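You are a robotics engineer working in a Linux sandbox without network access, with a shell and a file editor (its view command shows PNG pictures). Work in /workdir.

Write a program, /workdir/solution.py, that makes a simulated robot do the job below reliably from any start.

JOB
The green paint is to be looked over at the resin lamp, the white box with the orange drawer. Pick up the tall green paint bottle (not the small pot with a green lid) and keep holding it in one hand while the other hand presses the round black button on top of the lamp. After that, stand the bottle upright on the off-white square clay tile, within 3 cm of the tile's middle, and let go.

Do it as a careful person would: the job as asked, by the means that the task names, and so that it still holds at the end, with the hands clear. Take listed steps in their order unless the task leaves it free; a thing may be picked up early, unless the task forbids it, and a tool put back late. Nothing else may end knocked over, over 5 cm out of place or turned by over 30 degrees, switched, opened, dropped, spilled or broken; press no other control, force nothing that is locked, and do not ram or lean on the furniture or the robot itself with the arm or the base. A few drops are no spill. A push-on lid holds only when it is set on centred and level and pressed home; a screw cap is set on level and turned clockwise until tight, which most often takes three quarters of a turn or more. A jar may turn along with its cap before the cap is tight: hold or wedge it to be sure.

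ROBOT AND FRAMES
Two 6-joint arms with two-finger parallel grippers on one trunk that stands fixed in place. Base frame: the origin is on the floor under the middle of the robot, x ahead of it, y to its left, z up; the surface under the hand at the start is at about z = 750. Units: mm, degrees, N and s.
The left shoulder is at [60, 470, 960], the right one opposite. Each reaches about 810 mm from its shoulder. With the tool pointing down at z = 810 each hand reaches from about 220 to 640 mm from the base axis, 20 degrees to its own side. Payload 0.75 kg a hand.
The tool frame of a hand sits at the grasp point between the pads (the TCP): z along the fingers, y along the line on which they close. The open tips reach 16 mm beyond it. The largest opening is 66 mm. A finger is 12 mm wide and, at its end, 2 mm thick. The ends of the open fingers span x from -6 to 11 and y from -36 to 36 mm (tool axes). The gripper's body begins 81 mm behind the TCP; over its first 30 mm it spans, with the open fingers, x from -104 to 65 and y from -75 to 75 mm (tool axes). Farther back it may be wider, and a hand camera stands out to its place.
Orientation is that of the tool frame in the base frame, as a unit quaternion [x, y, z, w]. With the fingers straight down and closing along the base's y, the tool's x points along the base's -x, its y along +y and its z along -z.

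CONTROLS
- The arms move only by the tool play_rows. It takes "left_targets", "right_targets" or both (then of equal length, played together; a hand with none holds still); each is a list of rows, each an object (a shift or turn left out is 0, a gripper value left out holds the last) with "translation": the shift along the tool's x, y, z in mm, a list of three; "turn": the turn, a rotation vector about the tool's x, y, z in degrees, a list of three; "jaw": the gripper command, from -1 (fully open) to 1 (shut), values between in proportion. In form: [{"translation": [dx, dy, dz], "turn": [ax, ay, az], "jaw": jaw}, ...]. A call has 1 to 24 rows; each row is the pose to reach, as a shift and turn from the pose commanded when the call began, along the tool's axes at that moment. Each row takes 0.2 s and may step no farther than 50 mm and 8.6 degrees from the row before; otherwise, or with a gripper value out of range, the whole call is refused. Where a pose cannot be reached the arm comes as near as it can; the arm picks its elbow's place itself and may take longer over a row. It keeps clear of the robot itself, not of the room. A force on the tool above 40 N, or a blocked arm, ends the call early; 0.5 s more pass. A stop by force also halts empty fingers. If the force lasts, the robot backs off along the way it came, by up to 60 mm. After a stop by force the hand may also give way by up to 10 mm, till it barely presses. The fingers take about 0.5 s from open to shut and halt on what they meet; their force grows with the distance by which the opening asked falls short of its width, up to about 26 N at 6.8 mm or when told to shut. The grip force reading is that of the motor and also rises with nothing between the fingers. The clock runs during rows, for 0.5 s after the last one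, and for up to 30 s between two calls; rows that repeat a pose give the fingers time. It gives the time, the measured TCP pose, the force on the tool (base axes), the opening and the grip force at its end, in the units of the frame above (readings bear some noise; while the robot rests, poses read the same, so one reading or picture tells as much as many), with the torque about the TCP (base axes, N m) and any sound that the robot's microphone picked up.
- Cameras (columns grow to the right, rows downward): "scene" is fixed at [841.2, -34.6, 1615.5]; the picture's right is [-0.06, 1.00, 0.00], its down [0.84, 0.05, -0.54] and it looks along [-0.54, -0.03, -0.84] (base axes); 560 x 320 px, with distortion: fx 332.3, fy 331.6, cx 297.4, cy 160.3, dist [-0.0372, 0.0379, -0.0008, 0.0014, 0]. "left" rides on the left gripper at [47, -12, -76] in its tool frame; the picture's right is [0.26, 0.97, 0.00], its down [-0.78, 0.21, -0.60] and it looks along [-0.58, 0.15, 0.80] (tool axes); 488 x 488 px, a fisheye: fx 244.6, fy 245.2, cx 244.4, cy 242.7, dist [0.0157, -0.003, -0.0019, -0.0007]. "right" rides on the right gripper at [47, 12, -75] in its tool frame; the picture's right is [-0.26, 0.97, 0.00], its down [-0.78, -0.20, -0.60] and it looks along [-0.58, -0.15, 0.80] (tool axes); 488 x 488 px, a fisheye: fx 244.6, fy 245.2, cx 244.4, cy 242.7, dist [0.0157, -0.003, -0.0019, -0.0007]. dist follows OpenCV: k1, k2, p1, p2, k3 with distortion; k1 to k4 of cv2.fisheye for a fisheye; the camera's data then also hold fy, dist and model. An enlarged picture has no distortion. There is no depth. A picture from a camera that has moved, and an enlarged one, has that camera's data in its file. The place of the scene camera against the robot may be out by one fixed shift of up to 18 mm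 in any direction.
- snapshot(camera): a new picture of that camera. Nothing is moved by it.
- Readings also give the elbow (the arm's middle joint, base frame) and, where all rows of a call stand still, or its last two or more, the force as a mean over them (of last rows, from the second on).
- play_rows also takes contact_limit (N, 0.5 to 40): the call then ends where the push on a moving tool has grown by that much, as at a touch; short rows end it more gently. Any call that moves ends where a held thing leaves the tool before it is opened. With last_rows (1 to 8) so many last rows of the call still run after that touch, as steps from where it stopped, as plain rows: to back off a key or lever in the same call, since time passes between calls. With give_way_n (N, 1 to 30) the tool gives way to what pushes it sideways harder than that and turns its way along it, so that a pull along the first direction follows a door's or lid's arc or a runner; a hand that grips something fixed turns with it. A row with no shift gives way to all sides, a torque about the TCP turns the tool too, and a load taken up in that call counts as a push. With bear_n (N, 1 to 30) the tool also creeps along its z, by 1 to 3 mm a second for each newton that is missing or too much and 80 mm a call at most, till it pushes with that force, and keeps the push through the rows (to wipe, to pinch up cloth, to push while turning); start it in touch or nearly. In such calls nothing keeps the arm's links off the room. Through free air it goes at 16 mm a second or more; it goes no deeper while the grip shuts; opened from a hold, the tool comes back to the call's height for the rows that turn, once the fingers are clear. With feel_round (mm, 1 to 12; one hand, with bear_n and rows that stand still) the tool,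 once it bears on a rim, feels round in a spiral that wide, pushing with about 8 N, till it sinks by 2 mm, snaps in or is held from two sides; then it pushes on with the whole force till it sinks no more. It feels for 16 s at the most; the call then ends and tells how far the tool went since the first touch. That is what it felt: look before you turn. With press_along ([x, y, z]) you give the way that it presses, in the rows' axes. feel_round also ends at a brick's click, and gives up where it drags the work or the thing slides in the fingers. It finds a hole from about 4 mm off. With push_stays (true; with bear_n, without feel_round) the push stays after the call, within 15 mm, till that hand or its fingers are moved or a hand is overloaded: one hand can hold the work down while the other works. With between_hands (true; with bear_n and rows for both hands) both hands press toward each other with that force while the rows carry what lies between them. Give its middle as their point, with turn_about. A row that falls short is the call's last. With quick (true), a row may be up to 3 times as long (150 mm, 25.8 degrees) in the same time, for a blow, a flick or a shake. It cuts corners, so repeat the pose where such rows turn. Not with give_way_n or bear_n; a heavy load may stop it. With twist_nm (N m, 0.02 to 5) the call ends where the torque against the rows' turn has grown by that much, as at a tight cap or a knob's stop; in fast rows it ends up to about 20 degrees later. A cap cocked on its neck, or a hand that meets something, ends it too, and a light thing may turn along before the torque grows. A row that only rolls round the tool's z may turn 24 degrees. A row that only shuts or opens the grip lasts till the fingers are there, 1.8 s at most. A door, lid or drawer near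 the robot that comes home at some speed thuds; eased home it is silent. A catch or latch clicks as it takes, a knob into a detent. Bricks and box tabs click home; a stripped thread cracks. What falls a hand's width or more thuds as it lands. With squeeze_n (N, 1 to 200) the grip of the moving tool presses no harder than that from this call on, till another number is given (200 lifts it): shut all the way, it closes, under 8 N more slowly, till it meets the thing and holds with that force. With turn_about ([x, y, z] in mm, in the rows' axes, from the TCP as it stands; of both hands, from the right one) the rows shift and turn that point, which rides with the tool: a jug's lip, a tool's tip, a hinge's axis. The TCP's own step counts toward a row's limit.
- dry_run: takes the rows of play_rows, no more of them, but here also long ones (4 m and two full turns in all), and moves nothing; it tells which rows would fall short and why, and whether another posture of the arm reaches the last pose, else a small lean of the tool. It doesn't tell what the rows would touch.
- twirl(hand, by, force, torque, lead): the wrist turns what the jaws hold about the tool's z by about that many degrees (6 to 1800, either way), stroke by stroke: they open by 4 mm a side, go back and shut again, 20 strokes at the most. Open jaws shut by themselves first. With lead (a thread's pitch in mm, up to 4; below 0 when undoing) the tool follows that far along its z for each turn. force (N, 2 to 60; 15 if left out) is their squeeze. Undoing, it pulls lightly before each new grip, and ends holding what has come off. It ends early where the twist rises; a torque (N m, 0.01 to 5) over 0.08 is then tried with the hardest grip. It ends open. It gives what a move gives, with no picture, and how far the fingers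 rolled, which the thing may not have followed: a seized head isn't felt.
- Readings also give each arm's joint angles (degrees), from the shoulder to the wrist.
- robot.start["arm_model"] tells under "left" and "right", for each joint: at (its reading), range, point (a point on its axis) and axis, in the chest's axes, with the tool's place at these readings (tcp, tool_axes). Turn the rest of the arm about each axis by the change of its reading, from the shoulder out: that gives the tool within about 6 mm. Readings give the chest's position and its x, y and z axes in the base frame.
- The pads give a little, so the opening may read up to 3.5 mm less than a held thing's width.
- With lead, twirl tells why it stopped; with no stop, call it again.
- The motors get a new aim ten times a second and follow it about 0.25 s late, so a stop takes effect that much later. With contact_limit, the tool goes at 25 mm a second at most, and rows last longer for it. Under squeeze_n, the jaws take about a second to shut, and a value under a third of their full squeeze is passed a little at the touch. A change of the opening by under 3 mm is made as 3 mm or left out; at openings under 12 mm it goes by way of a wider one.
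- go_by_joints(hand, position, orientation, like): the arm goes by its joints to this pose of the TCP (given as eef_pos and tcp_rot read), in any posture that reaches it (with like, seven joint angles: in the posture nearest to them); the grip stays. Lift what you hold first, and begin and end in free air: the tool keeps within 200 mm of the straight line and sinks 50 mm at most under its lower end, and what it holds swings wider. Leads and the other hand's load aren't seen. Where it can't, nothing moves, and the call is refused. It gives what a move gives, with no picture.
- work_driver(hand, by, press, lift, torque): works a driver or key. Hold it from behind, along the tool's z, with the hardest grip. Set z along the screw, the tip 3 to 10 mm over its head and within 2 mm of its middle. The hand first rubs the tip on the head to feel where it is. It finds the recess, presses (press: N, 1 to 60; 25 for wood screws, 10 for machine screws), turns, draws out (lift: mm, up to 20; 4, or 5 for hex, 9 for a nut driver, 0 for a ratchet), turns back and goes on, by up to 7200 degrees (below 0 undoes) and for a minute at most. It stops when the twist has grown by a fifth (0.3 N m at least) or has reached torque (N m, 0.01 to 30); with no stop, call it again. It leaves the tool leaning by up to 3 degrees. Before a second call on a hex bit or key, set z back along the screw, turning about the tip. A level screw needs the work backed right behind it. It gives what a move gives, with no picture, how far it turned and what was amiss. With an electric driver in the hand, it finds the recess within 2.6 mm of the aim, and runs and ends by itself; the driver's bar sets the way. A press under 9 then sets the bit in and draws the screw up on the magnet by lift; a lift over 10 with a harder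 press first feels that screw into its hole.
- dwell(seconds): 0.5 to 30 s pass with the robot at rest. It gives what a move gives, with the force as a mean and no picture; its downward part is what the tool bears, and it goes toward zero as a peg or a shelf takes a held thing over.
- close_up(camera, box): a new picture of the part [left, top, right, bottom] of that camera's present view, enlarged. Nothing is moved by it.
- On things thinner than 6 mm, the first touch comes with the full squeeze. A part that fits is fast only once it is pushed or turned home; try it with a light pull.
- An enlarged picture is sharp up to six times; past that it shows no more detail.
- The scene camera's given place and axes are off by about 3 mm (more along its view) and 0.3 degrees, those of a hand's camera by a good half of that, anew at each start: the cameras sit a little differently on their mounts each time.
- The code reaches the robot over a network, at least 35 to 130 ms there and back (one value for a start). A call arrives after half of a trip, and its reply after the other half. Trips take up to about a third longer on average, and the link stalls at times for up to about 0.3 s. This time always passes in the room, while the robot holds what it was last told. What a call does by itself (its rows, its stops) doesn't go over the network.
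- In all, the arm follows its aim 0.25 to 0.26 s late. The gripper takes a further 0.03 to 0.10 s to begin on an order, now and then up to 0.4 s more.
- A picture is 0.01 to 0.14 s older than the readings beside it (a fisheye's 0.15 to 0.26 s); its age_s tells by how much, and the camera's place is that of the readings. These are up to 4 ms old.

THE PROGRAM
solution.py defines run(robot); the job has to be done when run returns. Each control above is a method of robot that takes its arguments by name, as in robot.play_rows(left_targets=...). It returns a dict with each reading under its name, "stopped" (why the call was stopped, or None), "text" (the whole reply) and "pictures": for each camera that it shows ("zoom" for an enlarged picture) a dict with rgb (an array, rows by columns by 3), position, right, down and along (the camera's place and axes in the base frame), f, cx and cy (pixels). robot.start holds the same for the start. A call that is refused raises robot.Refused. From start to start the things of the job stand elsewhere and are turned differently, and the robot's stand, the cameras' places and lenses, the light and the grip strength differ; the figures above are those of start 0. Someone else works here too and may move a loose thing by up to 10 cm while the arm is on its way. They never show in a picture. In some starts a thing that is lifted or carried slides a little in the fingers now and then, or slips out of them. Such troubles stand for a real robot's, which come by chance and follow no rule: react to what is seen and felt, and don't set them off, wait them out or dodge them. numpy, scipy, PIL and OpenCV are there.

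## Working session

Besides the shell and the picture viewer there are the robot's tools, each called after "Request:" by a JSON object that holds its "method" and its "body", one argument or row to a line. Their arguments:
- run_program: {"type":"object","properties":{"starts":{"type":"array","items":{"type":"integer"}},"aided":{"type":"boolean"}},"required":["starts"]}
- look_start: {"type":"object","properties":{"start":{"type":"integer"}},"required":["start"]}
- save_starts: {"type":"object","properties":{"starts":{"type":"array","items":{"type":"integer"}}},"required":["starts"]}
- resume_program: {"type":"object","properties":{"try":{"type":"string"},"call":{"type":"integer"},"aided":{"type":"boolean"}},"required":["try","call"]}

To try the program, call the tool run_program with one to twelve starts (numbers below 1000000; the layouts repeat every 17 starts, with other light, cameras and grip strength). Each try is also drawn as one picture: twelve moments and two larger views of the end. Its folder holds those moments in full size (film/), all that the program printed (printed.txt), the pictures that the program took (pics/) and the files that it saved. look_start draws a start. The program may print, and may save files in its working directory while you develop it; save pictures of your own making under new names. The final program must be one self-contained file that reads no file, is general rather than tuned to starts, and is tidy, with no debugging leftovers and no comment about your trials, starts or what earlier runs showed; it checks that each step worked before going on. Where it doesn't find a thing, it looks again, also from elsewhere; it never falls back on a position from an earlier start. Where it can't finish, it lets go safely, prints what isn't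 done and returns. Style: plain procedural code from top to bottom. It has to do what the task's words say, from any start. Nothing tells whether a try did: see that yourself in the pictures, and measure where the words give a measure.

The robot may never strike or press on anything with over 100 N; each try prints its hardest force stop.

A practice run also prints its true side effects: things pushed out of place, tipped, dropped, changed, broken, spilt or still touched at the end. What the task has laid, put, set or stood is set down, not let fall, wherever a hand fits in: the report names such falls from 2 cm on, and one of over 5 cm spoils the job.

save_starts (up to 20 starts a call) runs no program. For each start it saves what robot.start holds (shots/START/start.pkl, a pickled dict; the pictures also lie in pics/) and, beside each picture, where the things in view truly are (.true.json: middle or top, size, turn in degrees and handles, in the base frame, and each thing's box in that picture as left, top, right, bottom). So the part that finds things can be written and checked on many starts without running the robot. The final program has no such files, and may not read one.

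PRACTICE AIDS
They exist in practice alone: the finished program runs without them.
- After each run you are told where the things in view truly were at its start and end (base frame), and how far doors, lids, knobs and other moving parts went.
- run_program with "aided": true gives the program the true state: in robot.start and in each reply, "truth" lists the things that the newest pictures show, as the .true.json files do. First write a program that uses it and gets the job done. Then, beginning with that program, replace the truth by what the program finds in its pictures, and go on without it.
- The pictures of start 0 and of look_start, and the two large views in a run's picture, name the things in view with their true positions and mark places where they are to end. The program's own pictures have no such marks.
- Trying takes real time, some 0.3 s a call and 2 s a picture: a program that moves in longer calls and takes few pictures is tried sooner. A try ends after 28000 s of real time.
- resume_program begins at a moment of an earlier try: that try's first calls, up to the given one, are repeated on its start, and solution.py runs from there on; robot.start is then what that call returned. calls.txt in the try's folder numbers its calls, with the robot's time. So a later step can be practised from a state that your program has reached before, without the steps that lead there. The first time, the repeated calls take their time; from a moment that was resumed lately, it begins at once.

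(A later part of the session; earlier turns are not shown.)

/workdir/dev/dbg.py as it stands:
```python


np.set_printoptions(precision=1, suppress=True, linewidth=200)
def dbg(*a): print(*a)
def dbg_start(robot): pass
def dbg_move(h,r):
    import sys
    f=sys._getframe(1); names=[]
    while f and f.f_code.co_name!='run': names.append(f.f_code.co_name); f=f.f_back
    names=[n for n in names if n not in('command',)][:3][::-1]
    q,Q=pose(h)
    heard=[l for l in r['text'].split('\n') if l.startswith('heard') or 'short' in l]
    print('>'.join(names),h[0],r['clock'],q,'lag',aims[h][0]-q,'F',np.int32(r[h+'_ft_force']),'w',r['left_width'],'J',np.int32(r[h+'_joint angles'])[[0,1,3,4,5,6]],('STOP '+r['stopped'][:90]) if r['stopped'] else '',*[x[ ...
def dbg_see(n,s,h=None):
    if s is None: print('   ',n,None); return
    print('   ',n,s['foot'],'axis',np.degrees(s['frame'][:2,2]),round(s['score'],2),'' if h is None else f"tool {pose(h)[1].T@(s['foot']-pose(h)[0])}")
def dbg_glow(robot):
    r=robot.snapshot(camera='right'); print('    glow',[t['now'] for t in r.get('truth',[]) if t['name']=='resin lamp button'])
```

```bash
cd /workdir && cat dev/build.sh && sed -n 1,420p dev/main.py
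```

```text
#!/bin/bash
cd /workdir
if [ "$1" = final ]; then grep -v '#D$' dev/main.py | sed 's/except robot.Refused as refusal:/except robot.Refused:/' > solution.py; else cat dev/main.py dev/dbg.py $2 > solution.py; fi
python3 -c "import ast;ast.parse(open('solution.py').read())" && wc -l solution.py
"""Hold the green paint bottle, press the lamp's button, stand the bottle on the tile.

The scene camera tells roughly where things are. The hand cameras then guide the fingers:
a solid model of each thing is fitted to the picture, which gives its place against the hand.
Lengths are in mm, angles in degrees, and places are in the base frame as the readings give it.
"""
import cv2
import numpy as np
from scipy.spatial.transform import Rotation

UP = np.array([0.0, 0.0, 1.0])
TABLE = 750.0
TILE_HEIGHT = 8.0
LAMP_HEIGHT = 90.0
BUTTON_HEIGHT = 4.2
BOTTLE_RADIUS = 17.0

# A model is a cross-section and a stack of (height, half width, paint of the part above).
ANGLES = np.linspace(0, 2 * np.pi, 32, endpoint=False)
ROUND = np.column_stack([np.cos(ANGLES), np.sin(ANGLES)])
SQUARE = ROUND / np.sum(ROUND ** 12, axis=1, keepdims=True) ** (1 / 12)
BOTTLE = (ROUND, [(0, 15.5, 1), (2.5, 16.8, 1), (18.5, 16.8, 0), (58, 16.8, 1), (73, 16.8, 1),
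                  (79, 14.3, 1), (84.5, 11, 0), (90, 12, 0), (101, 12, 0)])
TILE = (SQUARE, [(1, 37, 1), (5, 37.5, 1), (TILE_HEIGHT, 35, 1)])
BUTTON = (ROUND, [(0, 10.8, 1), (BUTTON_HEIGHT, 10.8, 1)])

SIDE = {"left": 1, "right": -1}
SHOULDER = {"left": np.array([60.0, 470, 960]), "right": np.array([60.0, -470, 960])}
ARM_LENGTH = 606.0                   # shoulder to wrist, stretched
HAND_LENGTH = 200.0                  # wrist to TCP
STAND_FRONT = 200.0                  # below its top, the hand has to stay ahead of the robot's stand
FINGERTIP = np.array([9.0, 0, 16])   # the lowest corner of shut, slanted fingers, in the tool frame
HAND_CORNERS = np.array([[x, y, -81] for x in (-30, 65) for y in (-75, 75)])
GRASP_HEIGHT = 55.0                  # on the bottle, from its foot
LIFT = 70.0

readings = {}    # the robot's latest readings
aims = {}        # each hand's commanded pose, which the soft joints trail



# ---------------------------------------------------------------- cameras

def unit(vector):
    return np.asarray(vector, float) / np.linalg.norm(vector)


def frame_about(axis):
    """A frame whose z is this axis, turned as little as possible from the base frame."""
    return Rotation.align_vectors([axis], [UP])[0].as_matrix()


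def camera_axes(picture):
    return np.array([picture["right"], picture["down"], picture["along"]], float)


def lens(picture):
    matrix = np.array([[picture["f"], 0, picture["cx"]],
                       [0, picture.get("fy", picture["f"]), picture["cy"]], [0, 0, 1.0]])
    return matrix, np.array(picture.get("dist", np.zeros(5)), float)


def project(picture, points):
    """Pixels of these points; those behind the camera land far outside the picture."""
    local = (np.reshape(points, (-1, 3)) - picture["position"]) @ camera_axes(picture).T
    flat = np.clip(local[:, :2] / np.maximum(local[:, 2:], 1e-3), -20, 20)
    matrix, dist = lens(picture)
    if picture.get("model") == "fisheye":
        return cv2.fisheye.distortPoints(flat[:, None], matrix, dist)[:, 0]
    if dist.any():
        flat = np.column_stack([flat, np.ones(len(flat))])
        return cv2.projectPoints(flat, np.zeros(3), np.zeros(3), matrix, dist)[0][:, 0]
    return flat * np.diag(matrix)[:2] + matrix[:2, 2]


def on_level(picture, pixel, height):
    """Where the ray of this pixel meets a level plane, or None if not within the arms' range."""
    undistort = cv2.fisheye.undistortPoints if picture.get("model") == "fisheye" else cv2.undistortPoints
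    flat = undistort(np.array([[pixel]], float), *lens(picture))[0, 0]
    ray = np.append(flat, 1.0) @ camera_axes(picture)
    length = (height - picture["position"][2]) / ray[2]
    point = picture["position"] + length * ray
    return point if length > 0 and 100 < point[0] < 900 and abs(point[1]) < 800 else None


def aimed(picture, point, radius, size):
    """A small undistorted picture of what lies within this radius of the point."""
    along = unit(point - picture["position"])
    right = unit(np.cross(picture["down"], along))
    down = np.cross(along, right)
    focal = size / 2 * np.linalg.norm(point - picture["position"]) / radius
    middle = (size - 1) / 2
    grid = (np.indices((size, size)).reshape(2, -1).T - middle) / focal
    pixels = project(picture, picture["position"] + along + grid @ np.array([down, right]))
    rgb = cv2.remap(picture["rgb"], pixels.reshape(size, size, 2).astype(np.float32), None, cv2.INTER_LINEAR)
    return {"position": picture["position"], "right": right, "down": down, "along": along,
            "f": focal, "cx": middle, "cy": middle, "rgb": rgb.astype(np.float32)}


# ---------------------------------------------------------------- fitting models to pictures

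def render(view, model, foot, frame, solid=False):
    """The painted parts of the model (or all of it) as the view would show them, from 0 to 1."""
    section, stack = model
    rings = np.array([foot + height * frame[:, 2] + width * section @ frame[:, :2].T
                      for height, width, _ in stack])
    pixels = project(view, rings).reshape(len(stack), -1, 2)
    size = len(view["rgb"])
    canvas = np.zeros((4 * size, 4 * size), np.uint8)
    eye = (view["position"] - foot) @ frame[:, 2]
    for k in sorted(range(len(stack) - 1), key=lambda k: -max(stack[k][0] - eye, eye - stack[k + 1][0])):
        hull = cv2.convexHull(np.round((pixels[k:k + 2].reshape(-1, 2) * 4 + 1.5) * 16).astype(np.int32))
        cv2.fillConvexPoly(canvas, hull, 255 * int(solid or stack[k][2]), shift=4)
    return cv2.resize(canvas, (size, size), interpolation=cv2.INTER_AREA).astype(np.float32) / 255


def grown(mask, pixels):
    return cv2.distanceTransform((mask < 0.5).astype(np.uint8), cv2.DIST_L2, 3) <= pixels


def overlap(drawn, seen, known):
    """How well the drawn and the seen agree on the known pixels, from 0 to 1."""
    if (drawn * known).sum() < 0.3 * drawn.sum():
        return 0.0
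    return float((np.minimum(drawn, seen) * known).sum() / ((np.maximum(drawn, seen) * known).sum() + 1e-6))


def fit(view, model, seen, known, foot, frame, hold_height, hold_tilt):
    """Shift and turn the model till it looks as seen. The holds keep its height and its tilt."""
    half = model[1][-1][0] / 2
    middle = foot + half * frame[:, 2]
    step = np.linalg.norm(middle - view["position"]) / view["f"] * 0.6
    holds = np.diag([0.02, 0.02, hold_height, hold_tilt, hold_tilt, 0.02]) ** 2

    def placed(x):
        turned = frame @ Rotation.from_rotvec(x[3:] / 50).as_matrix()
        return middle + x[:3] - half * turned[:, 2], turned

    def misfit(x):
        return cv2.GaussianBlur((render(view, model, *placed(x)) - seen) * near, (0, 0), blur).ravel() * blur ** 0.5

    x = np.zeros(6)
    for blur in (6, 6, 4, 4, 2.5, 2.5, 1.5, 1.5, 1.5):
        near = known * grown(render(view, model, *placed(x), solid=True), 4 * blur)
        slopes = np.array([misfit(x + step * e) - misfit(x - step * e) for e in np.eye(6)]) / (2 * step)
        change = np.linalg.solve(slopes @ slopes.T + holds + 0.01 * np.eye(6), slopes @ misfit(x) + holds @ x)
        x -= change / max(1.0, np.linalg.norm(change) / 15)
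    foot, frame = placed(x)
    return {"foot": foot, "frame": frame, "score": overlap(render(view, model, foot, frame), seen, near)}


def blobs(mask, least):
    """Middles and areas of the connected parts of a mask, the largest first."""
    _, _, stats, middles = cv2.connectedComponentsWithStats(mask.astype(np.uint8))
    found = [(middle, stat[4]) for middle, stat in zip(middles[1:], stats[1:]) if stat[4] >= least]
    return sorted(found, key=lambda blob: -blob[1])


def true_area(picture, point, area):
    """The area in square mm, across the view, of so many pixels at this point."""
    return area * (np.linalg.norm(point - picture["position"]) / picture["f"]) ** 2


def ranked(sightings, least):
    return sorted((s for s in sightings if s["score"] >= least), key=lambda s: -s["score"])


def height_hold(picture):
    """From afar a thing's size says little of its distance, so its height is taken as known."""
    return 5.0 if picture["position"][2] > TABLE + 500 else 0.05


# ---------------------------------------------------------------- the bottle

def greenness(rgb):
    red, green, blue = np.moveaxis(rgb.astype(np.float32), 2, 0)
    return np.clip(((green - np.maximum(red, blue)) / (green + 20) - 0.04) / 0.16, 0, 1)


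def bottle_view(picture, middle, radius, size):
    """A view, its green, and where it is not hidden by the robot's dark parts."""
    view = aimed(picture, middle, radius, size)
    seen = greenness(view["rgb"])
    brightest = view["rgb"].max(axis=2)
    grey = brightest - view["rgb"].min(axis=2) < 0.3 * brightest + 4
    hidden = grey & (brightest < 0.4 * np.percentile(brightest, 97)) & (seen < 0.5)
    return view, seen, ~grown(cv2.morphologyEx(hidden.astype(np.uint8), cv2.MORPH_OPEN, np.ones((3, 3))), 1)


def fit_bottle(picture, foot, frame):
    view, seen, known = bottle_view(picture, foot + 45 * frame[:, 2], 80, 128)
    hold = height_hold(picture)
    bottle = fit(view, BOTTLE, seen, known, foot, frame, hold, max(0.1, hold / 3))
    pose = bottle["foot"], bottle["frame"]
    white = (render(view, BOTTLE, *pose, solid=True) - render(view, BOTTLE, *pose) > 0.9) & known
    colours = view["rgb"][white]
    if len(colours) < 30 or np.percentile(colours.min(axis=1) / (colours.max(axis=1) + 1), 85) < 0.6:
        bottle["score"] = 0.0
    return bottle


def spot_bottle(picture):
    """What may be the bottle, standing or lying, anywhere on the table in this picture."""
    lying = [frame_about([np.cos(angle), np.sin(angle), 0]) for angle in ANGLES[::2]]
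    sightings = []
    for pixel, area in blobs(greenness(picture["rgb"]) > 0.5, 15)[:12]:
        high = on_level(picture, pixel, TABLE + 68)
        low = on_level(picture, pixel, TABLE + BOTTLE_RADIUS)
        if high is None or low is None or not 150 < true_area(picture, high, area) < 2500:
            continue
        sightings.append(fit_bottle(picture, high - 68 * UP, np.eye(3)))
        view, seen, known = bottle_view(picture, low, 90, 64)
        frame = max(lying, key=lambda f: overlap(render(view, BOTTLE, low - 70 * f[:, 2], f), seen, known))
        sightings.append(fit_bottle(picture, low - 70 * frame[:, 2], frame))
    return ranked(sightings, 0.45)


# ---------------------------------------------------------------- the tile

def fit_tile(picture, foot, frame, bottle=None):
    """The tile near this place. A bottle that may hide part of it is left out of the picture."""
    view = aimed(picture, foot + 4 * UP, 85, 128)
    pale = view["rgb"].min(axis=2)
    known = view["rgb"].max(axis=2) > 0.2 * np.percentile(pale, 97)
    if bottle is not None:
        known &= ~grown(render(view, BOTTLE, bottle["foot"], bottle["frame"], solid=True), 3)
    inside = render(view, TILE, foot, frame) > 0.5
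    around = grown(inside, 14) & ~inside
    if min((inside & known).sum(), (around & known).sum()) < 100:
        return {"foot": foot, "frame": frame, "score": 0.0}
    light, ground = np.percentile(pale[inside & known], 70), np.percentile(pale[around & known], 35)
    seen = np.clip((pale - ground) / max(light - ground, 30) * 2.5 - 0.6, 0, 1)
    turns = [frame @ Rotation.from_euler("z", angle, degrees=True).as_matrix() for angle in (0, 30, 60)]
    return ranked([fit(view, TILE, seen, known, foot, turn, height_hold(picture), 1.0) for turn in turns], 0)[0]


def spot_tile(picture, bottle=None):
    """What may be the tile, anywhere on the table in this picture."""
    pale = cv2.GaussianBlur(picture["rgb"].min(axis=2), (0, 0), 1)
    places = []
    for level in range(230, 70, -20):
        for pixel, area in blobs(pale > level, 60):
            point = on_level(picture, pixel, TABLE + TILE_HEIGHT)
            if point is None or any(np.linalg.norm(point - other) < 25 for other in places):
                continue
            slant = abs(unit(point - picture["position"])[2])
            if 2500 < true_area(picture, point, area) / slant < 10000:
                places.append(point)
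    return ranked([fit_tile(picture, point - TILE_HEIGHT * UP, np.eye(3), bottle) for point in places], 0.7)


# ---------------------------------------------------------------- the button

def fit_button(picture, foot, frame):
    """The black disc near this place; it counts only if it has plain white all round it."""
    view = aimed(picture, foot, 36, 96)
    light = view["rgb"].max(axis=2)
    white = np.percentile(light, 65)
    sightings = [{"foot": foot, "frame": frame, "score": 0.0}]
    for level in (0.4, 0.55, 0.7):
        dark = cv2.morphologyEx((light < level * white).astype(np.uint8), cv2.MORPH_CLOSE, np.ones((3, 3)))
        outlines = cv2.findContours(dark, cv2.RETR_EXTERNAL, cv2.CHAIN_APPROX_NONE)[0]
        hulls = [cv2.convexHull(outline) for outline in outlines if 0 < outline.min() and outline.max() < 95]
        if not hulls:
            continue
        seen = cv2.fillConvexPoly(np.zeros_like(light), max(hulls, key=cv2.contourArea), 1.0)
        around = view["rgb"][grown(seen, 12) & ~grown(seen, 5)]
        if seen.sum() > 100 and np.percentile(around.min(axis=1), 15) > max(0.55 * white, 70):
            sightings.append(fit(view, BUTTON, seen, np.ones_like(seen), foot, frame, height_hold(picture), 1.0))
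    return ranked(sightings, 0)[0]


def spot_button(picture):
    """What may be the button, anywhere at the lamp's height in this picture."""
    light = picture["rgb"].min(axis=2)
    places = []
    for level in (200, 160, 120, 80):
        for pixel, area in blobs(light < level, 15):
            point = on_level(picture, pixel, TABLE + LAMP_HEIGHT + BUTTON_HEIGHT / 2)
            if point is None or any(np.linalg.norm(point - other) < 8 for other in places):
                continue
            if 130 < true_area(picture, point, area) < 1200:
                places.append(point)
    return ranked([fit_button(picture, point - BUTTON_HEIGHT / 2 * UP, np.eye(3)) for point in places], 0.45)


# ---------------------------------------------------------------- moving

def pose(hand):
    return np.array(readings[hand + "_eef_pos"]), Rotation.from_quat(readings[hand + "_tcp_rot"]).as_matrix()


def angle_between(first, second):
    return np.degrees(np.arccos(np.clip(unit(first) @ unit(second), -1, 1)))


def turn_between(first, second):
    return Rotation.from_matrix(first.T @ second).as_rotvec(degrees=True)


def tool_frame(heading, slant):
    """Fingers slanted from straight down toward the heading, closing level, the camera beneath."""
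    return Rotation.from_euler("yz", [180 - slant, heading], degrees=True).as_matrix()


def heading_of(vector):
    return np.degrees(np.arctan2(vector[1], vector[0]))


def strain(hand, position, frame):
    """How far a pose is from an easy one: arm stretched or folded, wrist straight, stand in the way."""
    wrist = position - HAND_LENGTH * frame[:, 2] - SHOULDER[hand]
    span = np.linalg.norm(wrist)
    dip = np.arccos(min(span / ARM_LENGTH, 1)) - np.arcsin(wrist[2] / span)
    bend = angle_between(np.append(unit(wrist[:2]) * np.cos(dip), -np.sin(dip)), frame[:, 2])
    corners = position + HAND_CORNERS @ frame.T
    crowded = STAND_FRONT - corners[:, 0].min() if corners[:, 2].min() < TABLE + 130 else 0
    return np.maximum([span - 540, (260 - span) / 2, (22 - bend) / 2, bend - 100, crowded], 0).sum()


def command(robot, hand, position, frame, pace=25, jaw=None):
    """Send the hand's command to this pose on a straight line, at pace mm a row, easing in and out."""
    start, axes = aims[hand]
    shift, turn = axes.T @ (position - start), turn_between(axes, frame)
    count = int(np.ceil(max(np.linalg.norm(shift) / pace, np.linalg.norm(turn) / 5, 1)))
    if count > 23:
        halfway = axes @ Rotation.from_rotvec(turn / 2, degrees=True).as_matrix()
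        reply = command(robot, hand, (start + position) / 2, halfway, pace, jaw)
        return reply if reply["stopped"] else command(robot, hand, position, frame, pace, jaw)
    parts = np.minimum(np.arange(1, count + 2) / count, 1)
    rows = [{"translation": list(shift * part), "turn": list(turn * part)} for part in (3 - 2 * parts) * parts ** 2]
    if jaw is not None:
        rows = [{**row, "jaw": jaw} for row in rows]
    reply = robot.play_rows(**{hand + "_targets": rows})
    readings.update(reply)
    aims[hand] = pose(hand) if reply["stopped"] else (position, frame)
    dbg_move(hand, reply)  #D
    return reply


def nudge(robot, hand, position, frame, pace=10):
    """Go on from where the hand is, with the command as far ahead of the hand as it is now."""
    here, axes = pose(hand)
    return command(robot, hand, position + aims[hand][0] - here, frame @ axes.T @ aims[hand][1], pace)


def move(robot, hand, position, frame, pace=25, within=12, jaw=None):
    """Bring the hand to this pose, making up for what the joints trail. True if it got there."""
    reply = command(robot, hand, position, frame, pace, jaw)
    for tries_left in (2, 1, 0):
        here, axes = pose(hand)
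        if np.linalg.norm(here - position) < within and np.linalg.norm(turn_between(axes, frame)) < 5:
            return True
        if not tries_left or np.linalg.norm(aims[hand][0] - here) > 45 or "left the tool" in str(reply["stopped"]):
            return False
        reply = nudge(robot, hand, position, frame, min(pace, 15))


def travel(robot, hand, position, frame):
    """A long move in free air. For a wide turn the hand first goes up and then goes by its joints."""
    if np.linalg.norm(turn_between(pose(hand)[1], frame)) < 125 and move(robot, hand, position, frame, within=20):
        return True
    here, axes = pose(hand)
    move(robot, hand, np.append(here[:2], max(here[2], TABLE + 220)), axes, within=25)
    above = np.append(position[:2], max(position[2], TABLE + 220))
    usual = readings[hand + "_joint angles"][:4] + [0, 125, 0]
    try:
        readings.update(robot.go_by_joints(hand=hand, position=list(above), like=usual,
                                           orientation=list(Rotation.from_matrix(frame).as_quat())))
    except robot.Refused as refusal:
        dbg("refused", refusal)  #D
        return False
    aims[hand] = pose(hand) if readings["stopped"] else (above, frame)
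    dbg_move(hand, readings)  #D
    return move(robot, hand, position, frame, within=20)


def set_jaw(robot, hand, jaw):
    readings.update(robot.play_rows(**{hand + "_targets": [{"jaw": jaw}]}))
    if readings["stopped"]:
        aims[hand] = pose(hand)
    dbg_move(hand, readings)  #D


def withdraw(robot, hand, distance):
    """Draw the open fingers back the way they point, and a little upward."""
    here, axes = pose(hand)
    move(robot, hand, here - distance * axes[:, 2] + 15 * UP, axes, pace=15, within=25)


def park(robot, hand):
    """Put the hand high up on its own side, clear of the work and of the scene camera's view."""
    here, axes = pose(hand)
    if here[2] < TABLE + 190:
        move(robot, hand, np.append(here[:2], TABLE + 220), axes, within=25)
    travel(robot, hand, np.array([350, 420 * SIDE[hand], TABLE + 330]), tool_frame(-10 * SIDE[hand], 10))


def holds(hand):
    return 10 < readings[hand + "_width"] < 45


# ---------------------------------------------------------------- looking

def snapshot(robot, camera):
    return robot.snapshot(camera=camera)["pictures"][camera]


def look(robot, camera, spot, refit, least):
    """Look for a thing with one camera, and check from a close-up what is too far to be sure of."""
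    picture = snapshot(robot, camera)
    for thing in spot(picture)[:3]:
        dbg_see("guess " + spot.__name__, thing)  #D
        middle = thing["foot"] + 30 * thing["frame"][:, 2]
        distance = np.linalg.norm(middle - picture["position"])
        if distance > 300:
            pixel, half = project(picture, middle)[0], 100 * picture["f"] / distance
            box = np.clip([pixel - half, pixel + half], 0, picture["rgb"].shape[1::-1]).astype(int)
            if min(box[1] - box[0]) < half / 2:
                continue
```

```bash
cd /workdir && sed -n 420,900p dev/main.py; cat dev/dbg.py
```

```text
                continue
            enlarged = robot.close_up(camera=camera, box=box.ravel().tolist())["pictures"]["zoom"]
            thing = refit(enlarged, thing["foot"], thing["frame"])
            dbg_see("  close-up", thing)  #D
        if thing["score"] >= least:
            return thing
    return None


def search(robot, spot, refit, least):
    """Look with the scene camera; failing that, move the free hands aside and look with them too."""
    thing = look(robot, "scene", spot, refit, least)
    for hand in ("right", "left"):
        if thing is not None or holds(hand):
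            continue
        park(robot, hand)
        thing = look(robot, "scene", spot, refit, least)
    for hand, x, y in (("right", 420, 230), ("left", 330, 100), ("right", 270, 160), ("right", 520, 330)):
        if thing is not None or holds(hand):
            continue
        travel(robot, hand, np.array([x, y * SIDE[hand], TABLE + 330]), tool_frame(-20 * SIDE[hand], 0))
        thing = look(robot, hand, spot, refit, least)
        park(robot, hand)
    return thing


def look_in_hand(hand, picture):
    """The held bottle, wherever it has slid or swung to between the fingers, or None."""
    here, axes = pose(hand)
    view, seen, known = bottle_view(picture, here + 15 * axes[:, 0], 90, 64)
    frames = [frame_about(axes @ tool_frame(0, slant)[2]) for slant in range(5, 100, 10)]
    guesses = [(here - height * frame[:, 2], frame) for frame in frames for height in range(35, 100, 8)]
    guesses.sort(key=lambda guess: -overlap(render(view, BOTTLE, *guess), seen, known))
    found = ranked([fit_bottle(picture, *guess) for guess in guesses[:2]], 0.7)
    dbg_see("held", found[0] if found else None, hand)  #D
    return found[0] if found and holds(hand) else None


def upright(bottle):
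    return angle_between(bottle["frame"][:, 2], UP) < 25


# ---------------------------------------------------------------- picking up

def plan_grasp(hand, bottle):
    """The easiest way to take the bottle round its waist: its strain and the hand's frame."""
    axis = bottle["frame"][:, 2]
    waist = bottle["foot"] + GRASP_HEIGHT * axis
    options = []
    if upright(bottle):
        outward = heading_of(waist - SHOULDER[hand])
        for slant in range(20, 66, 5):
            for swing in range(10, 56, 5):
                frame = tool_frame(outward - SIDE[hand] * swing, slant)
                options.append((0.2 * abs(slant - 50) + 0.05 * abs(swing - 25), frame))
    else:
        for slant in (55, 60, 65):
            frame = tool_frame(heading_of(axis), slant - 90)
            options.append((0.2 * abs(slant - 60), frame))
    return min(((cost + max(strain(hand, waist - back * frame[:, 2], frame) for back in (0, 130)), frame)
                for cost, frame in options), key=lambda option: option[0])


def square_to(bottle, frame):
    """The frame, rolled about the fingers so that they close square to the bottle."""
    across = unit(np.cross(bottle["frame"][:, 2], frame[:, 2]))
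    return np.column_stack([np.cross(across, frame[:, 2]), across, frame[:, 2]])


def close_in(robot, hand, bottle, frame):
    """Step the open fingers round the bottle, looking at each step. None if it is not where it was."""
    end = -2 if upright(bottle) else 7
    for back in (75, 35, end, end, end, end):
        frame = square_to(bottle, frame)
        waist = bottle["foot"] + GRASP_HEIGHT * bottle["frame"][:, 2]
        nudge(robot, hand, waist - back * frame[:, 2], frame)
        bottle = fit_bottle(snapshot(robot, hand), bottle["foot"], bottle["frame"])
        dbg_see("bottle", bottle, hand)  #D
        seen_at = bottle["foot"] + GRASP_HEIGHT * bottle["frame"][:, 2]
        if bottle["score"] < 0.72 or np.linalg.norm(seen_at - waist) > 18:
            return None
        here, axes = pose(hand)
        if back == end and np.all(np.abs(axes.T @ (seen_at - here) - [0, 0, end]) < [7, 3.5, 5]):
            break
    return bottle


def pick_up(robot, hand, bottle):
    """Take the bottle and lift it. Gives the bottle as it was seen just before the grip, or None."""
    set_jaw(robot, hand, -1)
    frame = plan_grasp(hand, bottle)[1]
    waist = bottle["foot"] + GRASP_HEIGHT * bottle["frame"][:, 2]
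    if not travel(robot, hand, waist - 140 * frame[:, 2] + 10 * UP, frame):
        return None
    seen = look(robot, hand, spot_bottle, fit_bottle, 0.72)
    if seen is None or np.linalg.norm(seen["foot"] - bottle["foot"]) > 50 or upright(seen) != upright(bottle):
        return None
    seen = close_in(robot, hand, seen, frame)
    if seen is None:
        withdraw(robot, hand, 100)
        return None
    set_jaw(robot, hand, 1)
    if not 27 < readings[hand + "_width"] < 39:
        set_jaw(robot, hand, -1)
        withdraw(robot, hand, 120)
        return None
    here, axes = pose(hand)
    move(robot, hand, here + LIFT * UP, axes, pace=12)
    return seen


# ---------------------------------------------------------------- setting down

def plan_standing(hand, bottle, foot, up):
    """The easiest pose of the hand in which the held bottle stands at foot, along up."""
    here, axes = pose(hand)
    held_foot = axes.T @ (bottle["foot"] - here)
    level = frame_about(bottle["frame"][:, 2]).T @ axes
    outward = heading_of(foot - SHOULDER[hand])
    options = []
    for swing in range(10, 61, 5):
        turn = Rotation.from_euler("z", outward - SIDE[hand] * swing - heading_of(level[:, 2]), degrees=True)
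        frame = frame_about(up) @ turn.as_matrix() @ level
        position = foot - frame @ held_foot
        options.append((strain(hand, position, frame) + 0.05 * abs(swing - 25), position, frame))
    return min(options, key=lambda option: option[0])[1:]


def lower(robot, hand, target, frame):
    """Lower the hand in small steps, keeping above the target, till something bears the bottle."""
    heights = [pose(hand)[0][2]]
    for _ in range(22):
        here = pose(hand)[0]
        step = np.append(0.6 * (target - here)[:2], -6 if here[2] > target[2] + 14 else -3)
        reply = command(robot, hand, aims[hand][0] + step, aims[hand][1])
        heights.append(pose(hand)[0][2])
        if not holds(hand) or heights[-1] < target[2] - 25:
            return False
        stalled = len(heights) > 3 and heights[-4] - heights[-1] < 2.5
        pushing = heights[-1] - aims[hand][0][2] > 22
        if stalled and (pushing or (heights[0] - heights[-1] > 4 and heights[-1] < target[2] + 8)):
            return True
    return False


def let_go(robot, hand):
    command(robot, hand, aims[hand][0] + 6 * UP, aims[hand][1])
    set_jaw(robot, hand, -1)
    withdraw(robot, hand, 120)


def stand_on_table(robot, hand, spot, up):
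    """Stand the held bottle on the bare table and let go."""
    bottle = look_in_hand(hand, snapshot(robot, hand))
    here, frame = pose(hand)
    target = np.append(here[:2], TABLE + GRASP_HEIGHT)
    if bottle is not None:
        target, frame = plan_standing(hand, bottle, spot, up)
        move(robot, hand, np.append(here[:2], max(here[2], target[2] + 40)), pose(hand)[1], pace=12)
        travel(robot, hand, target + 45 * UP, frame)
    for depth in (0, 25, 50):
        if not holds(hand) or lower(robot, hand, target - depth * UP, frame):
            break
    let_go(robot, hand)


def free_spot(robot, near):
    """A bare place on the table that both hands reach with ease."""
    picture = snapshot(robot, "scene")
    options = []
    for x in range(270, 400, 30):
        for y in range(-150, 1, 30):
            spot = np.array([x, y, TABLE])
            colours = aimed(picture, spot, 55, 24)["rgb"].reshape(-1, 3)
            clutter = np.ptp(np.percentile(colours, [3, 97], axis=0), axis=0).max() + max(0, 80 - colours[:, 0].mean())
            standing = {"foot": spot, "frame": np.eye(3)}
            options.append((clutter + sum(plan_grasp(hand, standing)[0] for hand in SIDE)
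                            + 0.05 * np.linalg.norm(spot - near), spot))
    return min(options, key=lambda option: option[0])[1]


def take_bottle(robot):
    """Get the bottle upright and well gripped in the left hand. Gives the way up as that hand sees it.

    The right hand is kept for the button, but brings the bottle nearer if the left can't reach it.
    """
    for _ in range(8):
        bottle = search(robot, spot_bottle, fit_bottle, 0.7)
        if bottle is None:
            raise RuntimeError("the bottle was not found")
        strains = {hand: plan_grasp(hand, bottle)[0] for hand in SIDE}
        hand = "left" if strains["left"] < max(35, strains["right"]) else "right"
        dbg("take", hand, strains)  #D
        if hand == "right":
            park(robot, "left")
            spot = free_spot(robot, bottle["foot"])
        seen = pick_up(robot, hand, bottle)
        if seen is not None:
            up = seen["frame"][:, 2] if upright(seen) else UP
            held = look_in_hand(hand, snapshot(robot, hand))
            if hand == "left" and held is not None and readings["left_width"] > 27:
                if not upright(held):
                    travel(robot, hand, *plan_standing(hand, held, np.append(held["foot"][:2], TABLE + LIFT), up))
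                if holds(hand):
                    return up
            if holds(hand):
                stand_on_table(robot, hand, spot if hand == "right" else seen["foot"], up)
            else:
                set_jaw(robot, hand, -1)
                withdraw(robot, hand, 100)
        if hand == "right":
            park(robot, hand)
    raise RuntimeError("the bottle could not be picked up")


# ---------------------------------------------------------------- the button

def push_down(robot, target):
    """Lower the fingertip on the button till it clicks. True if it did with the bottle held."""
    clicked = False
    for _ in range(16):
        here = pose("right")[0]
        if not holds("left") or here[2] < target[2] - 9 or here[2] - aims["right"][0][2] > 32:
            break
        step = np.append(0.7 * (target - here)[:2], -4)
        reply = command(robot, "right", aims["right"][0] + step, aims["right"][1])
        if clicked:
            break
        clicked = "click" in reply["text"] and holds("left")
    return clicked


def press_button(robot, button):
    """Press the button with the right hand's shut fingertips while the left holds the bottle."""
    for short_by in (2, 5, -2, 2):
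        if not holds("left"):
            return False
        outward = heading_of(button["foot"] - SHOULDER["right"])
        frames = [tool_frame(outward, slant) for slant in range(40, 61, 2)]
        frame = min(frames, key=lambda f: strain("right", button["foot"] - f @ FINGERTIP, f))
        offset = BUTTON_HEIGHT * UP - frame @ FINGERTIP - short_by * np.append(unit(frame[:2, 2]), 0)
        move(robot, "right", button["foot"] + offset + 70 * UP - 40 * frame[:, 2], frame, pace=20, jaw=1)
        seen = look(robot, "right", spot_button, fit_button, 0.85)
        for height in (42, 20):
            if seen is None:
                break
            nudge(robot, "right", seen["foot"] + offset + height * UP, frame, pace=7)
            closer = fit_button(snapshot(robot, "right"), seen["foot"], seen["frame"])
            dbg_see("button", closer, "right")  #D
            if closer["score"] > 0.88 and np.linalg.norm(closer["foot"] - seen["foot"]) < 20:
                seen = closer
            elif height > 30:
                seen = None
        if seen is None:
            park(robot, "right")
            button = search(robot, spot_button, fit_button, 0.85) or button
            continue
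        clicked = push_down(robot, seen["foot"] + offset)
        dbg_glow(robot)  #D
        command(robot, "right", pose("right")[0] + 80 * UP, frame, pace=30)
        dbg_glow(robot)  #D
        if clicked:
            return True
    if holds("left"):
        raise RuntimeError("the button did not click")
    return False


# ---------------------------------------------------------------- the tile

def stand_on_tile(robot, tile, up):
    """Stand the held bottle on the middle of the tile and let go. False if the bottle is lost."""
    for _ in range(5):
        tile = look(robot, "scene", spot_tile, fit_tile, 0.9) or tile
        bottle = look_in_hand("left", snapshot(robot, "left"))
        if bottle is None:
            return False

        # Hold the bottle beside the tile, where it hides nothing of it from the hand's camera.
        position, frame = plan_standing("left", bottle, tile["foot"] + TILE_HEIGHT * UP, up)
        aside = frame[:, 1] * (1 if tile["foot"][0] < 330 else -1)
        if not move(robot, "left", position + 55 * aside - 50 * np.append(unit(frame[:2, 2]), 0) + 55 * UP, frame,
                    pace=15, within=15):
            continue
        picture = snapshot(robot, "left")
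        bottle = look_in_hand("left", picture)
        found = ranked([fit_tile(picture, guess["foot"], frame_about(up), bottle)
                        for guess in spot_tile(picture, bottle)[:2] + [tile]], 0.9)
        dbg_see("tile", found[0] if found else None, "left")  #D
        if bottle is None or not found:
            tile = search(robot, spot_tile, fit_tile, 0.9) or tile
            continue
        tile = found[0]

        # Come down over its middle, looking at both again at each step.
        for height in (35, 16):
            position, frame = plan_standing("left", bottle, tile["foot"] + TILE_HEIGHT * up, up)
            nudge(robot, "left", position + height * up, frame)
            picture = snapshot(robot, "left")
            bottle = look_in_hand("left", picture)
            closer = fit_tile(picture, tile["foot"], tile["frame"], bottle)
            dbg_see("tile", closer, "left")  #D
            in_place = bottle is not None and closer["score"] > 0.8 and np.linalg.norm(closer["foot"] - tile["foot"]) < 18
            if not in_place:
                break
            tile = closer
        if in_place and lower(robot, "left", *plan_standing("left", bottle, tile["foot"] + TILE_HEIGHT * up, up)):
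            picture = snapshot(robot, "left")
            bottle = look_in_hand("left", picture)
            closer = fit_tile(picture, tile["foot"], tile["frame"], bottle)
            dbg_see("tile", closer, "left")  #D
            if bottle is not None and stands_on(bottle, closer if closer["score"] > 0.8 else tile, 16):
                let_go(robot, "left")
                return True
        here, axes = pose("left")
        move(robot, "left", here + 50 * UP, axes, pace=12)
    if holds("left"):
        raise RuntimeError("the bottle could not be brought onto the tile")
    return False


def stands_on(bottle, tile, within):
    offset = tile["frame"].T @ (bottle["foot"] - tile["foot"])
    tilt = angle_between(bottle["frame"][:, 2], tile["frame"][:, 2])
    dbg("stands_on", offset, round(tilt, 1))  #D
    return np.linalg.norm(offset[:2]) < within and abs(offset[2] - TILE_HEIGHT) < 9 and tilt < 11


def is_placed(robot):
    """Whether the bottle is seen standing on the tile's middle, by the left hand or else from afar."""
    for camera in ("left", "scene"):
        picture = snapshot(robot, camera)
        for bottle in ranked(spot_bottle(picture), 0.65)[:1]:
            tile = fit_tile(picture, bottle["foot"] - TILE_HEIGHT * UP, np.eye(3), bottle)
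            dbg_see("end bottle", bottle); dbg_see("end tile", tile)  #D
            if tile["score"] > 0.85 and stands_on(bottle, tile, 24):
                return True
    return False


# ---------------------------------------------------------------- the job

def run(robot):
    dbg_start(robot)  #D
    readings.update(robot.start)
    aims.update({hand: pose(hand) for hand in SIDE})
    to_do = ["pressing the button with the bottle in hand", "standing the bottle on the tile"]
    try:
        park(robot, "right")
        button = search(robot, spot_button, fit_button, 0.85)
        tile = search(robot, spot_tile, fit_tile, 0.9)
        if button is None or tile is None:
            raise RuntimeError("the button was not found" if button is None else "the tile was not found")
        for _ in range(6):
            up = take_bottle(robot)
            if len(to_do) == 2:
                if press_button(robot, button):
                    del to_do[0]
                park(robot, "right")
            if len(to_do) == 1 and stand_on_tile(robot, tile, up) and is_placed(robot):
                del to_do[0]
                break
            if holds("left"):
                stand_on_table(robot, "left", np.append(pose("left")[0][:2], TABLE), up)
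    except (RuntimeError, robot.Refused) as trouble:
        print("Gave up:", trouble)
    for hand in SIDE:
        if holds(hand):
            stand_on_table(robot, hand, np.append(pose(hand)[0][:2], TABLE), UP)
    here, axes = pose("left")
    move(robot, "left", np.append(here[:2], max(here[2], TABLE + 230)), axes, within=25)
    print("Not done: " + "; ".join(to_do) if to_do else "Done.")


np.set_printoptions(precision=1, suppress=True, linewidth=200)
def dbg(*a): print(*a)
def dbg_start(robot): pass
def dbg_move(h,r):
    import sys
    f=sys._getframe(1); names=[]
    while f and f.f_code.co_name!='run': names.append(f.f_code.co_name); f=f.f_back
    names=[n for n in names if n not in('command',)][:3][::-1]
    q,Q=pose(h)
    heard=[l for l in r['text'].split('\n') if l.startswith('heard') or 'short' in l]
    print('>'.join(names),h[0],r['clock'],q,'lag',aims[h][0]-q,'F',np.int32(r[h+'_ft_force']),'w',r['left_width'],'J',np.int32(r[h+'_joint angles'])[[0,1,3,4,5,6]],('STOP '+r['stopped'][:90]) if r['stopped'] else '',*[x[:120] for x in heard])
def dbg_see(n,s,h=None):
    if s is None: print('   ',n,None); return
    print('   ',n,s['foot'],'axis',np.degrees(s['frame'][:2,2]),round(s['score'],2),'' if h is None else f"tool {pose(h)[1].T@(s['foot']-pose(h)[0])}")
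def dbg_glow(robot):
    r=robot.snapshot(camera='right'); print('    glow',[t['now'] for t in r.get('truth',[]) if t['name']=='resin lamp button'])
```

```bash
cd /workdir && ls runs | tail -5; cat runs/$(ls runs | tail -1)/printed.txt | cut -c1-190
```

```text
002_start0
004_start15
005_start3
006_start5
park>travel>move r 3.2 [ 351.1 -420.6 1077. ] lag [-1.1  0.6  3. ] F [11  3  7] w 66.1 J [  9 -18 106   1  83   0] 
    guess spot_button [627.4 -81.7 840. ] axis [-0.1  0.3] 0.95 
      close-up [627.7 -81.4 840. ] axis [-0.2  0.5] 0.96 
    guess spot_tile [248.6 -48.  750. ] axis [-1.3  1.7] 0.97 
      close-up [249.7 -48.6 750. ] axis [-2.2  3.2] 0.97 
    guess spot_bottle [352.4  28.7 750. ] axis [-0.5  0.2] 0.82 
      close-up [353.4  27.8 750. ] axis [-0.6  0.6] 0.92 
take left {'left': np.float64(0.0), 'right': np.float64(0.0)}
take_bottle>pick_up>set_jaw l 6.2 [ 322.   148.9 1057. ] lag [-0.2  0.1 -0.6] F [-3  3 -3] w 66.1 J [50 11 76  0 93 50] 
pick_up>travel>move l 10.8 [338.3 132.8 912.2] lag [-1.4  1.6 -7.2] F [ 0 -1  6] w 66.1 J [  36    7  126   82   33 -114] 
    guess spot_bottle [372.4  38.2 745.1] axis [-4.5 -4. ] 0.92 
pick_up>close_in>nudge l 13.7 [357.6  93.4 845.5] lag [ 0.6 -0.6 -4.7] F [-7  7  6] w 66.1 J [  39   23  118   94   31 -132] 
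    bottle [366.   38.9 745. ] axis [-4.3 -4.5] 0.91 tool [ 40.9  -2.9 107.1]
pick_up>close_in>nudge l 15.4 [358.5  61.  821.7] lag [ 0.  -0.5 -4.3] F [-6  7  6] w 66.1 J [  43   29  114  101   28 -136] 
    bottle [364.7  39.4 746.4] axis [-4. -4.] 0.9 tool [43.2 -1.9 65.6]
pick_up>close_in>nudge l 17.1 [361.6  33.7 800.1] lag [-0.4 -0.2 -4.5] F [-6  9  6] w 66.1 J [  45   35  108  105   27 -137] 
    bottle [364.   37.6 746.3] axis [-2.7 -6.8] 0.85 tool [43.7 -1.3 31.7]
take_bottle>pick_up>set_jaw l 19.1 [361.9  33.  800. ] lag [-0.7  0.5 -4.4] F [-5  8  5] w 32.5 J [  45   35  108  105   27 -137] 
take_bottle>pick_up>move l 21.3 [359.6  36.  853.7] lag [ 2.3 -3.  16.3] F [  3  -4 -10] w 32.5 J [  45   27  108   85   26 -115] 
pick_up>move>nudge l 22.4 [362.3  33.5 868.4] lag [ 1.9 -3.5 17.9] F [ 4 -4 -8] w 32.5 J [  45   25  108   85   26 -115] 
    held [364.3  38.1 814.8] axis [-2.4 -7.1] 0.84 tool [43.9 -1.7 31.2]
press_button>move r 27.8 [ 595.5 -103.8  959.6] lag [ 2.5  2.1 -0. ] F [-16 -12   0] w 32.5 J [34 33 70  0 30  0] 
    guess spot_button [640.4 -84.2 827.5] axis [0.4 0.2] 0.94 
press_button>nudge r 31.3 [633.2 -84.8 890.9] lag [ 3.7 -1.5  0.3] F [-22 -12   1] w 32.5 J [33 47 60  2 26 -2] 
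    button [636.2 -82.  831.8] axis [0.5 0.2] 0.95 tool [39.7  0.6 43.9]
press_button>nudge r 32.8 [634.1 -84.9 881.3] lag [-0.2 -2.6 -7.4] F [7 4 6] w 32.5 J [33 47 61  2 23 -2] 
    button [634.4 -82.  832.6] axis [0.3 0.3] 0.96 tool [34.4  2.2 34.6]
press_button>push_down r 33.9 [630.8 -87.9 871.2] lag [-0.9 -0.5 -1.3] F [9 5 4] w 32.5 J [33 47 63  1 22 -1] 
press_button>push_down r 34.9 [629.4 -86.6 869.7] lag [-1.2 -0.6 -3.8] F [8 3 4] w 32.5 J [33 47 63  0 21 -1] 
press_button>push_down r 35.9 [629.6 -85.9 868.5] lag [-2.1 -0.9 -6.6] F [6 2 5] w 32.5 J [33 47 64  0 21  0] 
press_button>push_down r 36.9 [628.6 -85.9 865.4] lag [-2.  -1.1 -7.5] F [5 3 6] w 32.5 J [34 48 64  0 20  0] 
press_button>push_down r 37.8 [627.7 -85.9 861.5] lag [-1.2 -1.2 -7.6] F [5 3 5] w 32.5 J [34 48 64  0 19  0] 
press_button>push_down r 38.8 [627.6 -86.  856.9] lag [-0.7 -1.3 -7. ] F [2 2 5] w 32.5 J [34 48 65  0 19  0] 
press_button>push_down r 39.8 [628.5 -85.6 855.3] lag [-1.  -1.8 -9.4] F [1 2 7] w 32.5 J [34 48 65  0 18  0]  heard: click
press_button>push_down r 40.8 [629.2 -84.6 855.1] lag [ -1.8  -3.1 -13.2] F [2 1 7] w 32.5 J [34 49 65  0 18  0] 
    glow [1.5]
press_button r 42.4 [626.2 -86.6 905.4] lag [ 3.   2.  29.7] F [-4 -2 -9] w 32.5 J [34 45 58  0 32  0] 
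    glow [-0.0]
park>move r 43.6 [624.1 -86.9 940.8] lag [ 2.1  0.3 29.2] F [-5 -3 -9] w 32.5 J [34 45 52  0 42  0] 
park>move>nudge r 44.9 [627.2 -84.8 970.1] lag [ 1.1 -1.5 29.1] F [15 10 -1] w 32.5 J [34 43 50  0 42  0] 
park>travel>move r 49.3 [ 352.7 -419.7 1076.8] lag [-2.7 -0.3  3.2] F [11  3  3] w 32.5 J [  9 -18 106   0  82   0] 
    guess spot_tile [248.7 -48.  750. ] axis [-1.3  1.6] 0.97 
      close-up [249.8 -48.6 750. ] axis [-2.1  3.1] 0.97 
    held [365.9  35.7 822.5] axis [-3.  -6.3] 0.84 tool [44.  -1.5 31.3]
stand_on_tile>move l 52.9 [323.1 -36.9 869.1] lag [-1.6 -1.7 -2.4] F [-12  13   1] w 32.5 J [  48   41   77   57   58 -103] 
    held [324.3 -31.6 815.7] axis [-2.9 -5.1] 0.89 tool [43.7 -2.1 31. ]
    tile [272.1 -51.1 742.6] axis [-3.2 -4.1] 0.97 tool [ 70.5 -37.9 111.4]
stand_on_tile>nudge l 55.8 [267.5 -60.5 817.5] lag [ 0.  -3.8 18.6] F [  8 -13  -8] w 32.5 J [  58   39   92   70   33 -103] 
    held [267.8 -52.4 765. ] axis [-1.8 -8.2] 0.86 tool [43.5 -1.8 30.5]
    tile [270.3 -47.8 748.1] axis [-4.5 -3.9] 0.97 tool [59.2 -0.6 38.5]
stand_on_tile>nudge l 57.1 [267.6 -57.5 825.1] lag [ 0.4 -3.8 18.1] F [  9 -13  -9] w 32.5 J [  58   37   94   74   32 -106] 
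    held [268.5 -50.9 772.4] axis [-2.4 -7. ] 0.86 tool [43.3 -1.7 30.8]
    tile [270.7 -47.  747.7] axis [-5.  -3.9] 0.98 tool [64.4 -1.  44.3]
stand_on_tile>lower l 58.5 [267.5 -58.6 826.3] lag [ 1.5 -0.8 10.9] F [  7 -11  -5] w 32.5 J [  58   37   95   75   31 -107] 
stand_on_tile>lower l 59.4 [268.6 -57.2 825.7] lag [1.4 0.3 5.5] F [ 6 -7 -1] w 32.5 J [  57   37   95   77   31 -110] 
stand_on_tile>lower l 60.4 [269.7 -57.  825.8] lag [ 0.6  1.8 -0.6] F [ 3 -4  1] w 32.5 J [  57   37   95   78   31 -112] 
stand_on_tile>lower l 61.4 [269.7 -56.2 824.7] lag [ 0.3  2.6 -5.5] F [ 1 -1  4] w 32.5 J [  57   37   96   80   31 -114] 
stand_on_tile>lower l 62.3 [269.9 -55.6 819.6] lag [-0.2  3.1 -6.4] F [1 0 4] w 32.5 J [  57   38   96   81   31 -115] 
stand_on_tile>lower l 63.3 [270.1 -54.2 816.5] lag [-0.9  2.4 -6.3] F [ 2 -2  4] w 32.5 J [  57   38   96   82   31 -116] 
stand_on_tile>lower l 64.3 [270.1 -53.9 813.2] lag [-1.4  2.  -6. ] F [0 0 4] w 32.5 J [  57   38   96   83   31 -117] 
stand_on_tile>lower l 65.2 [270.  -53.6 810.2] lag [-1.9  1.4 -6. ] F [1 0 4] w 32.5 J [  57   39   96   84   31 -118] 
stand_on_tile>lower l 66.2 [270.4 -54.3 809.6] lag [-2.8  1.6 -8.4] F [0 3 7] w 32.5 J [  57   39   96   85   31 -119] 
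stand_on_tile>lower l 67.2 [270.5 -55.1 809.6] lag [ -3.6   2.4 -11.4] F [-2  5  9] w 32.5 J [  57   39   96   85   31 -119] 
stand_on_tile>lower l 68.1 [270.5 -56.1 809.4] lag [ -4.4   3.8 -14.2] F [-1  3 10] w 32.5 J [  57   39   96   86   31 -120] 
    held [272.9 -51.9 756.3] axis [-4.  -4.3] 0.87 tool [43.7 -1.7 30.4]
    tile [268.9 -45.4 746.4] axis [-5.  -3.6] 0.98 tool [54.6 -7.6 32.3]
stands_on [-7.7 -0.7 10. ] 1.2
stand_on_tile>let_go l 69.5 [270.2 -56.  809.3] lag [-4.1  3.7 -8.1] F [ 1 -1  4] w 32.5 J [  57   39   96   86   31 -120] 
stand_on_tile>let_go>set_jaw l 70.4 [269.5 -55.  807.7] lag [-3.4  2.7 -6.5] F [-2  0  4] w 65.8 J [  57   39   96   85   31 -119] 
let_go>withdraw>move l 73.0 [286.1  34.2 889.8] lag [ 0.   0.7 10.6] F [  8 -11  -8] w 65.8 J [  48   20  111   72   38 -111] 
    end bottle [276.3 -52.1 755.4] axis [-4.7 -1. ] 0.91 
    end tile [272.3 -48.3 742.2] axis [-3.3 -0.1] 0.97 
stands_on [ 1.8 -5.8 13. ] 1.7
move l 75.2 [286.6  35.7 965.1] lag [-0.5 -1.5 14.9] F [-1 -1 -8] w 65.8 J [ 48  12 105  56  45 -91] 
Done.
```

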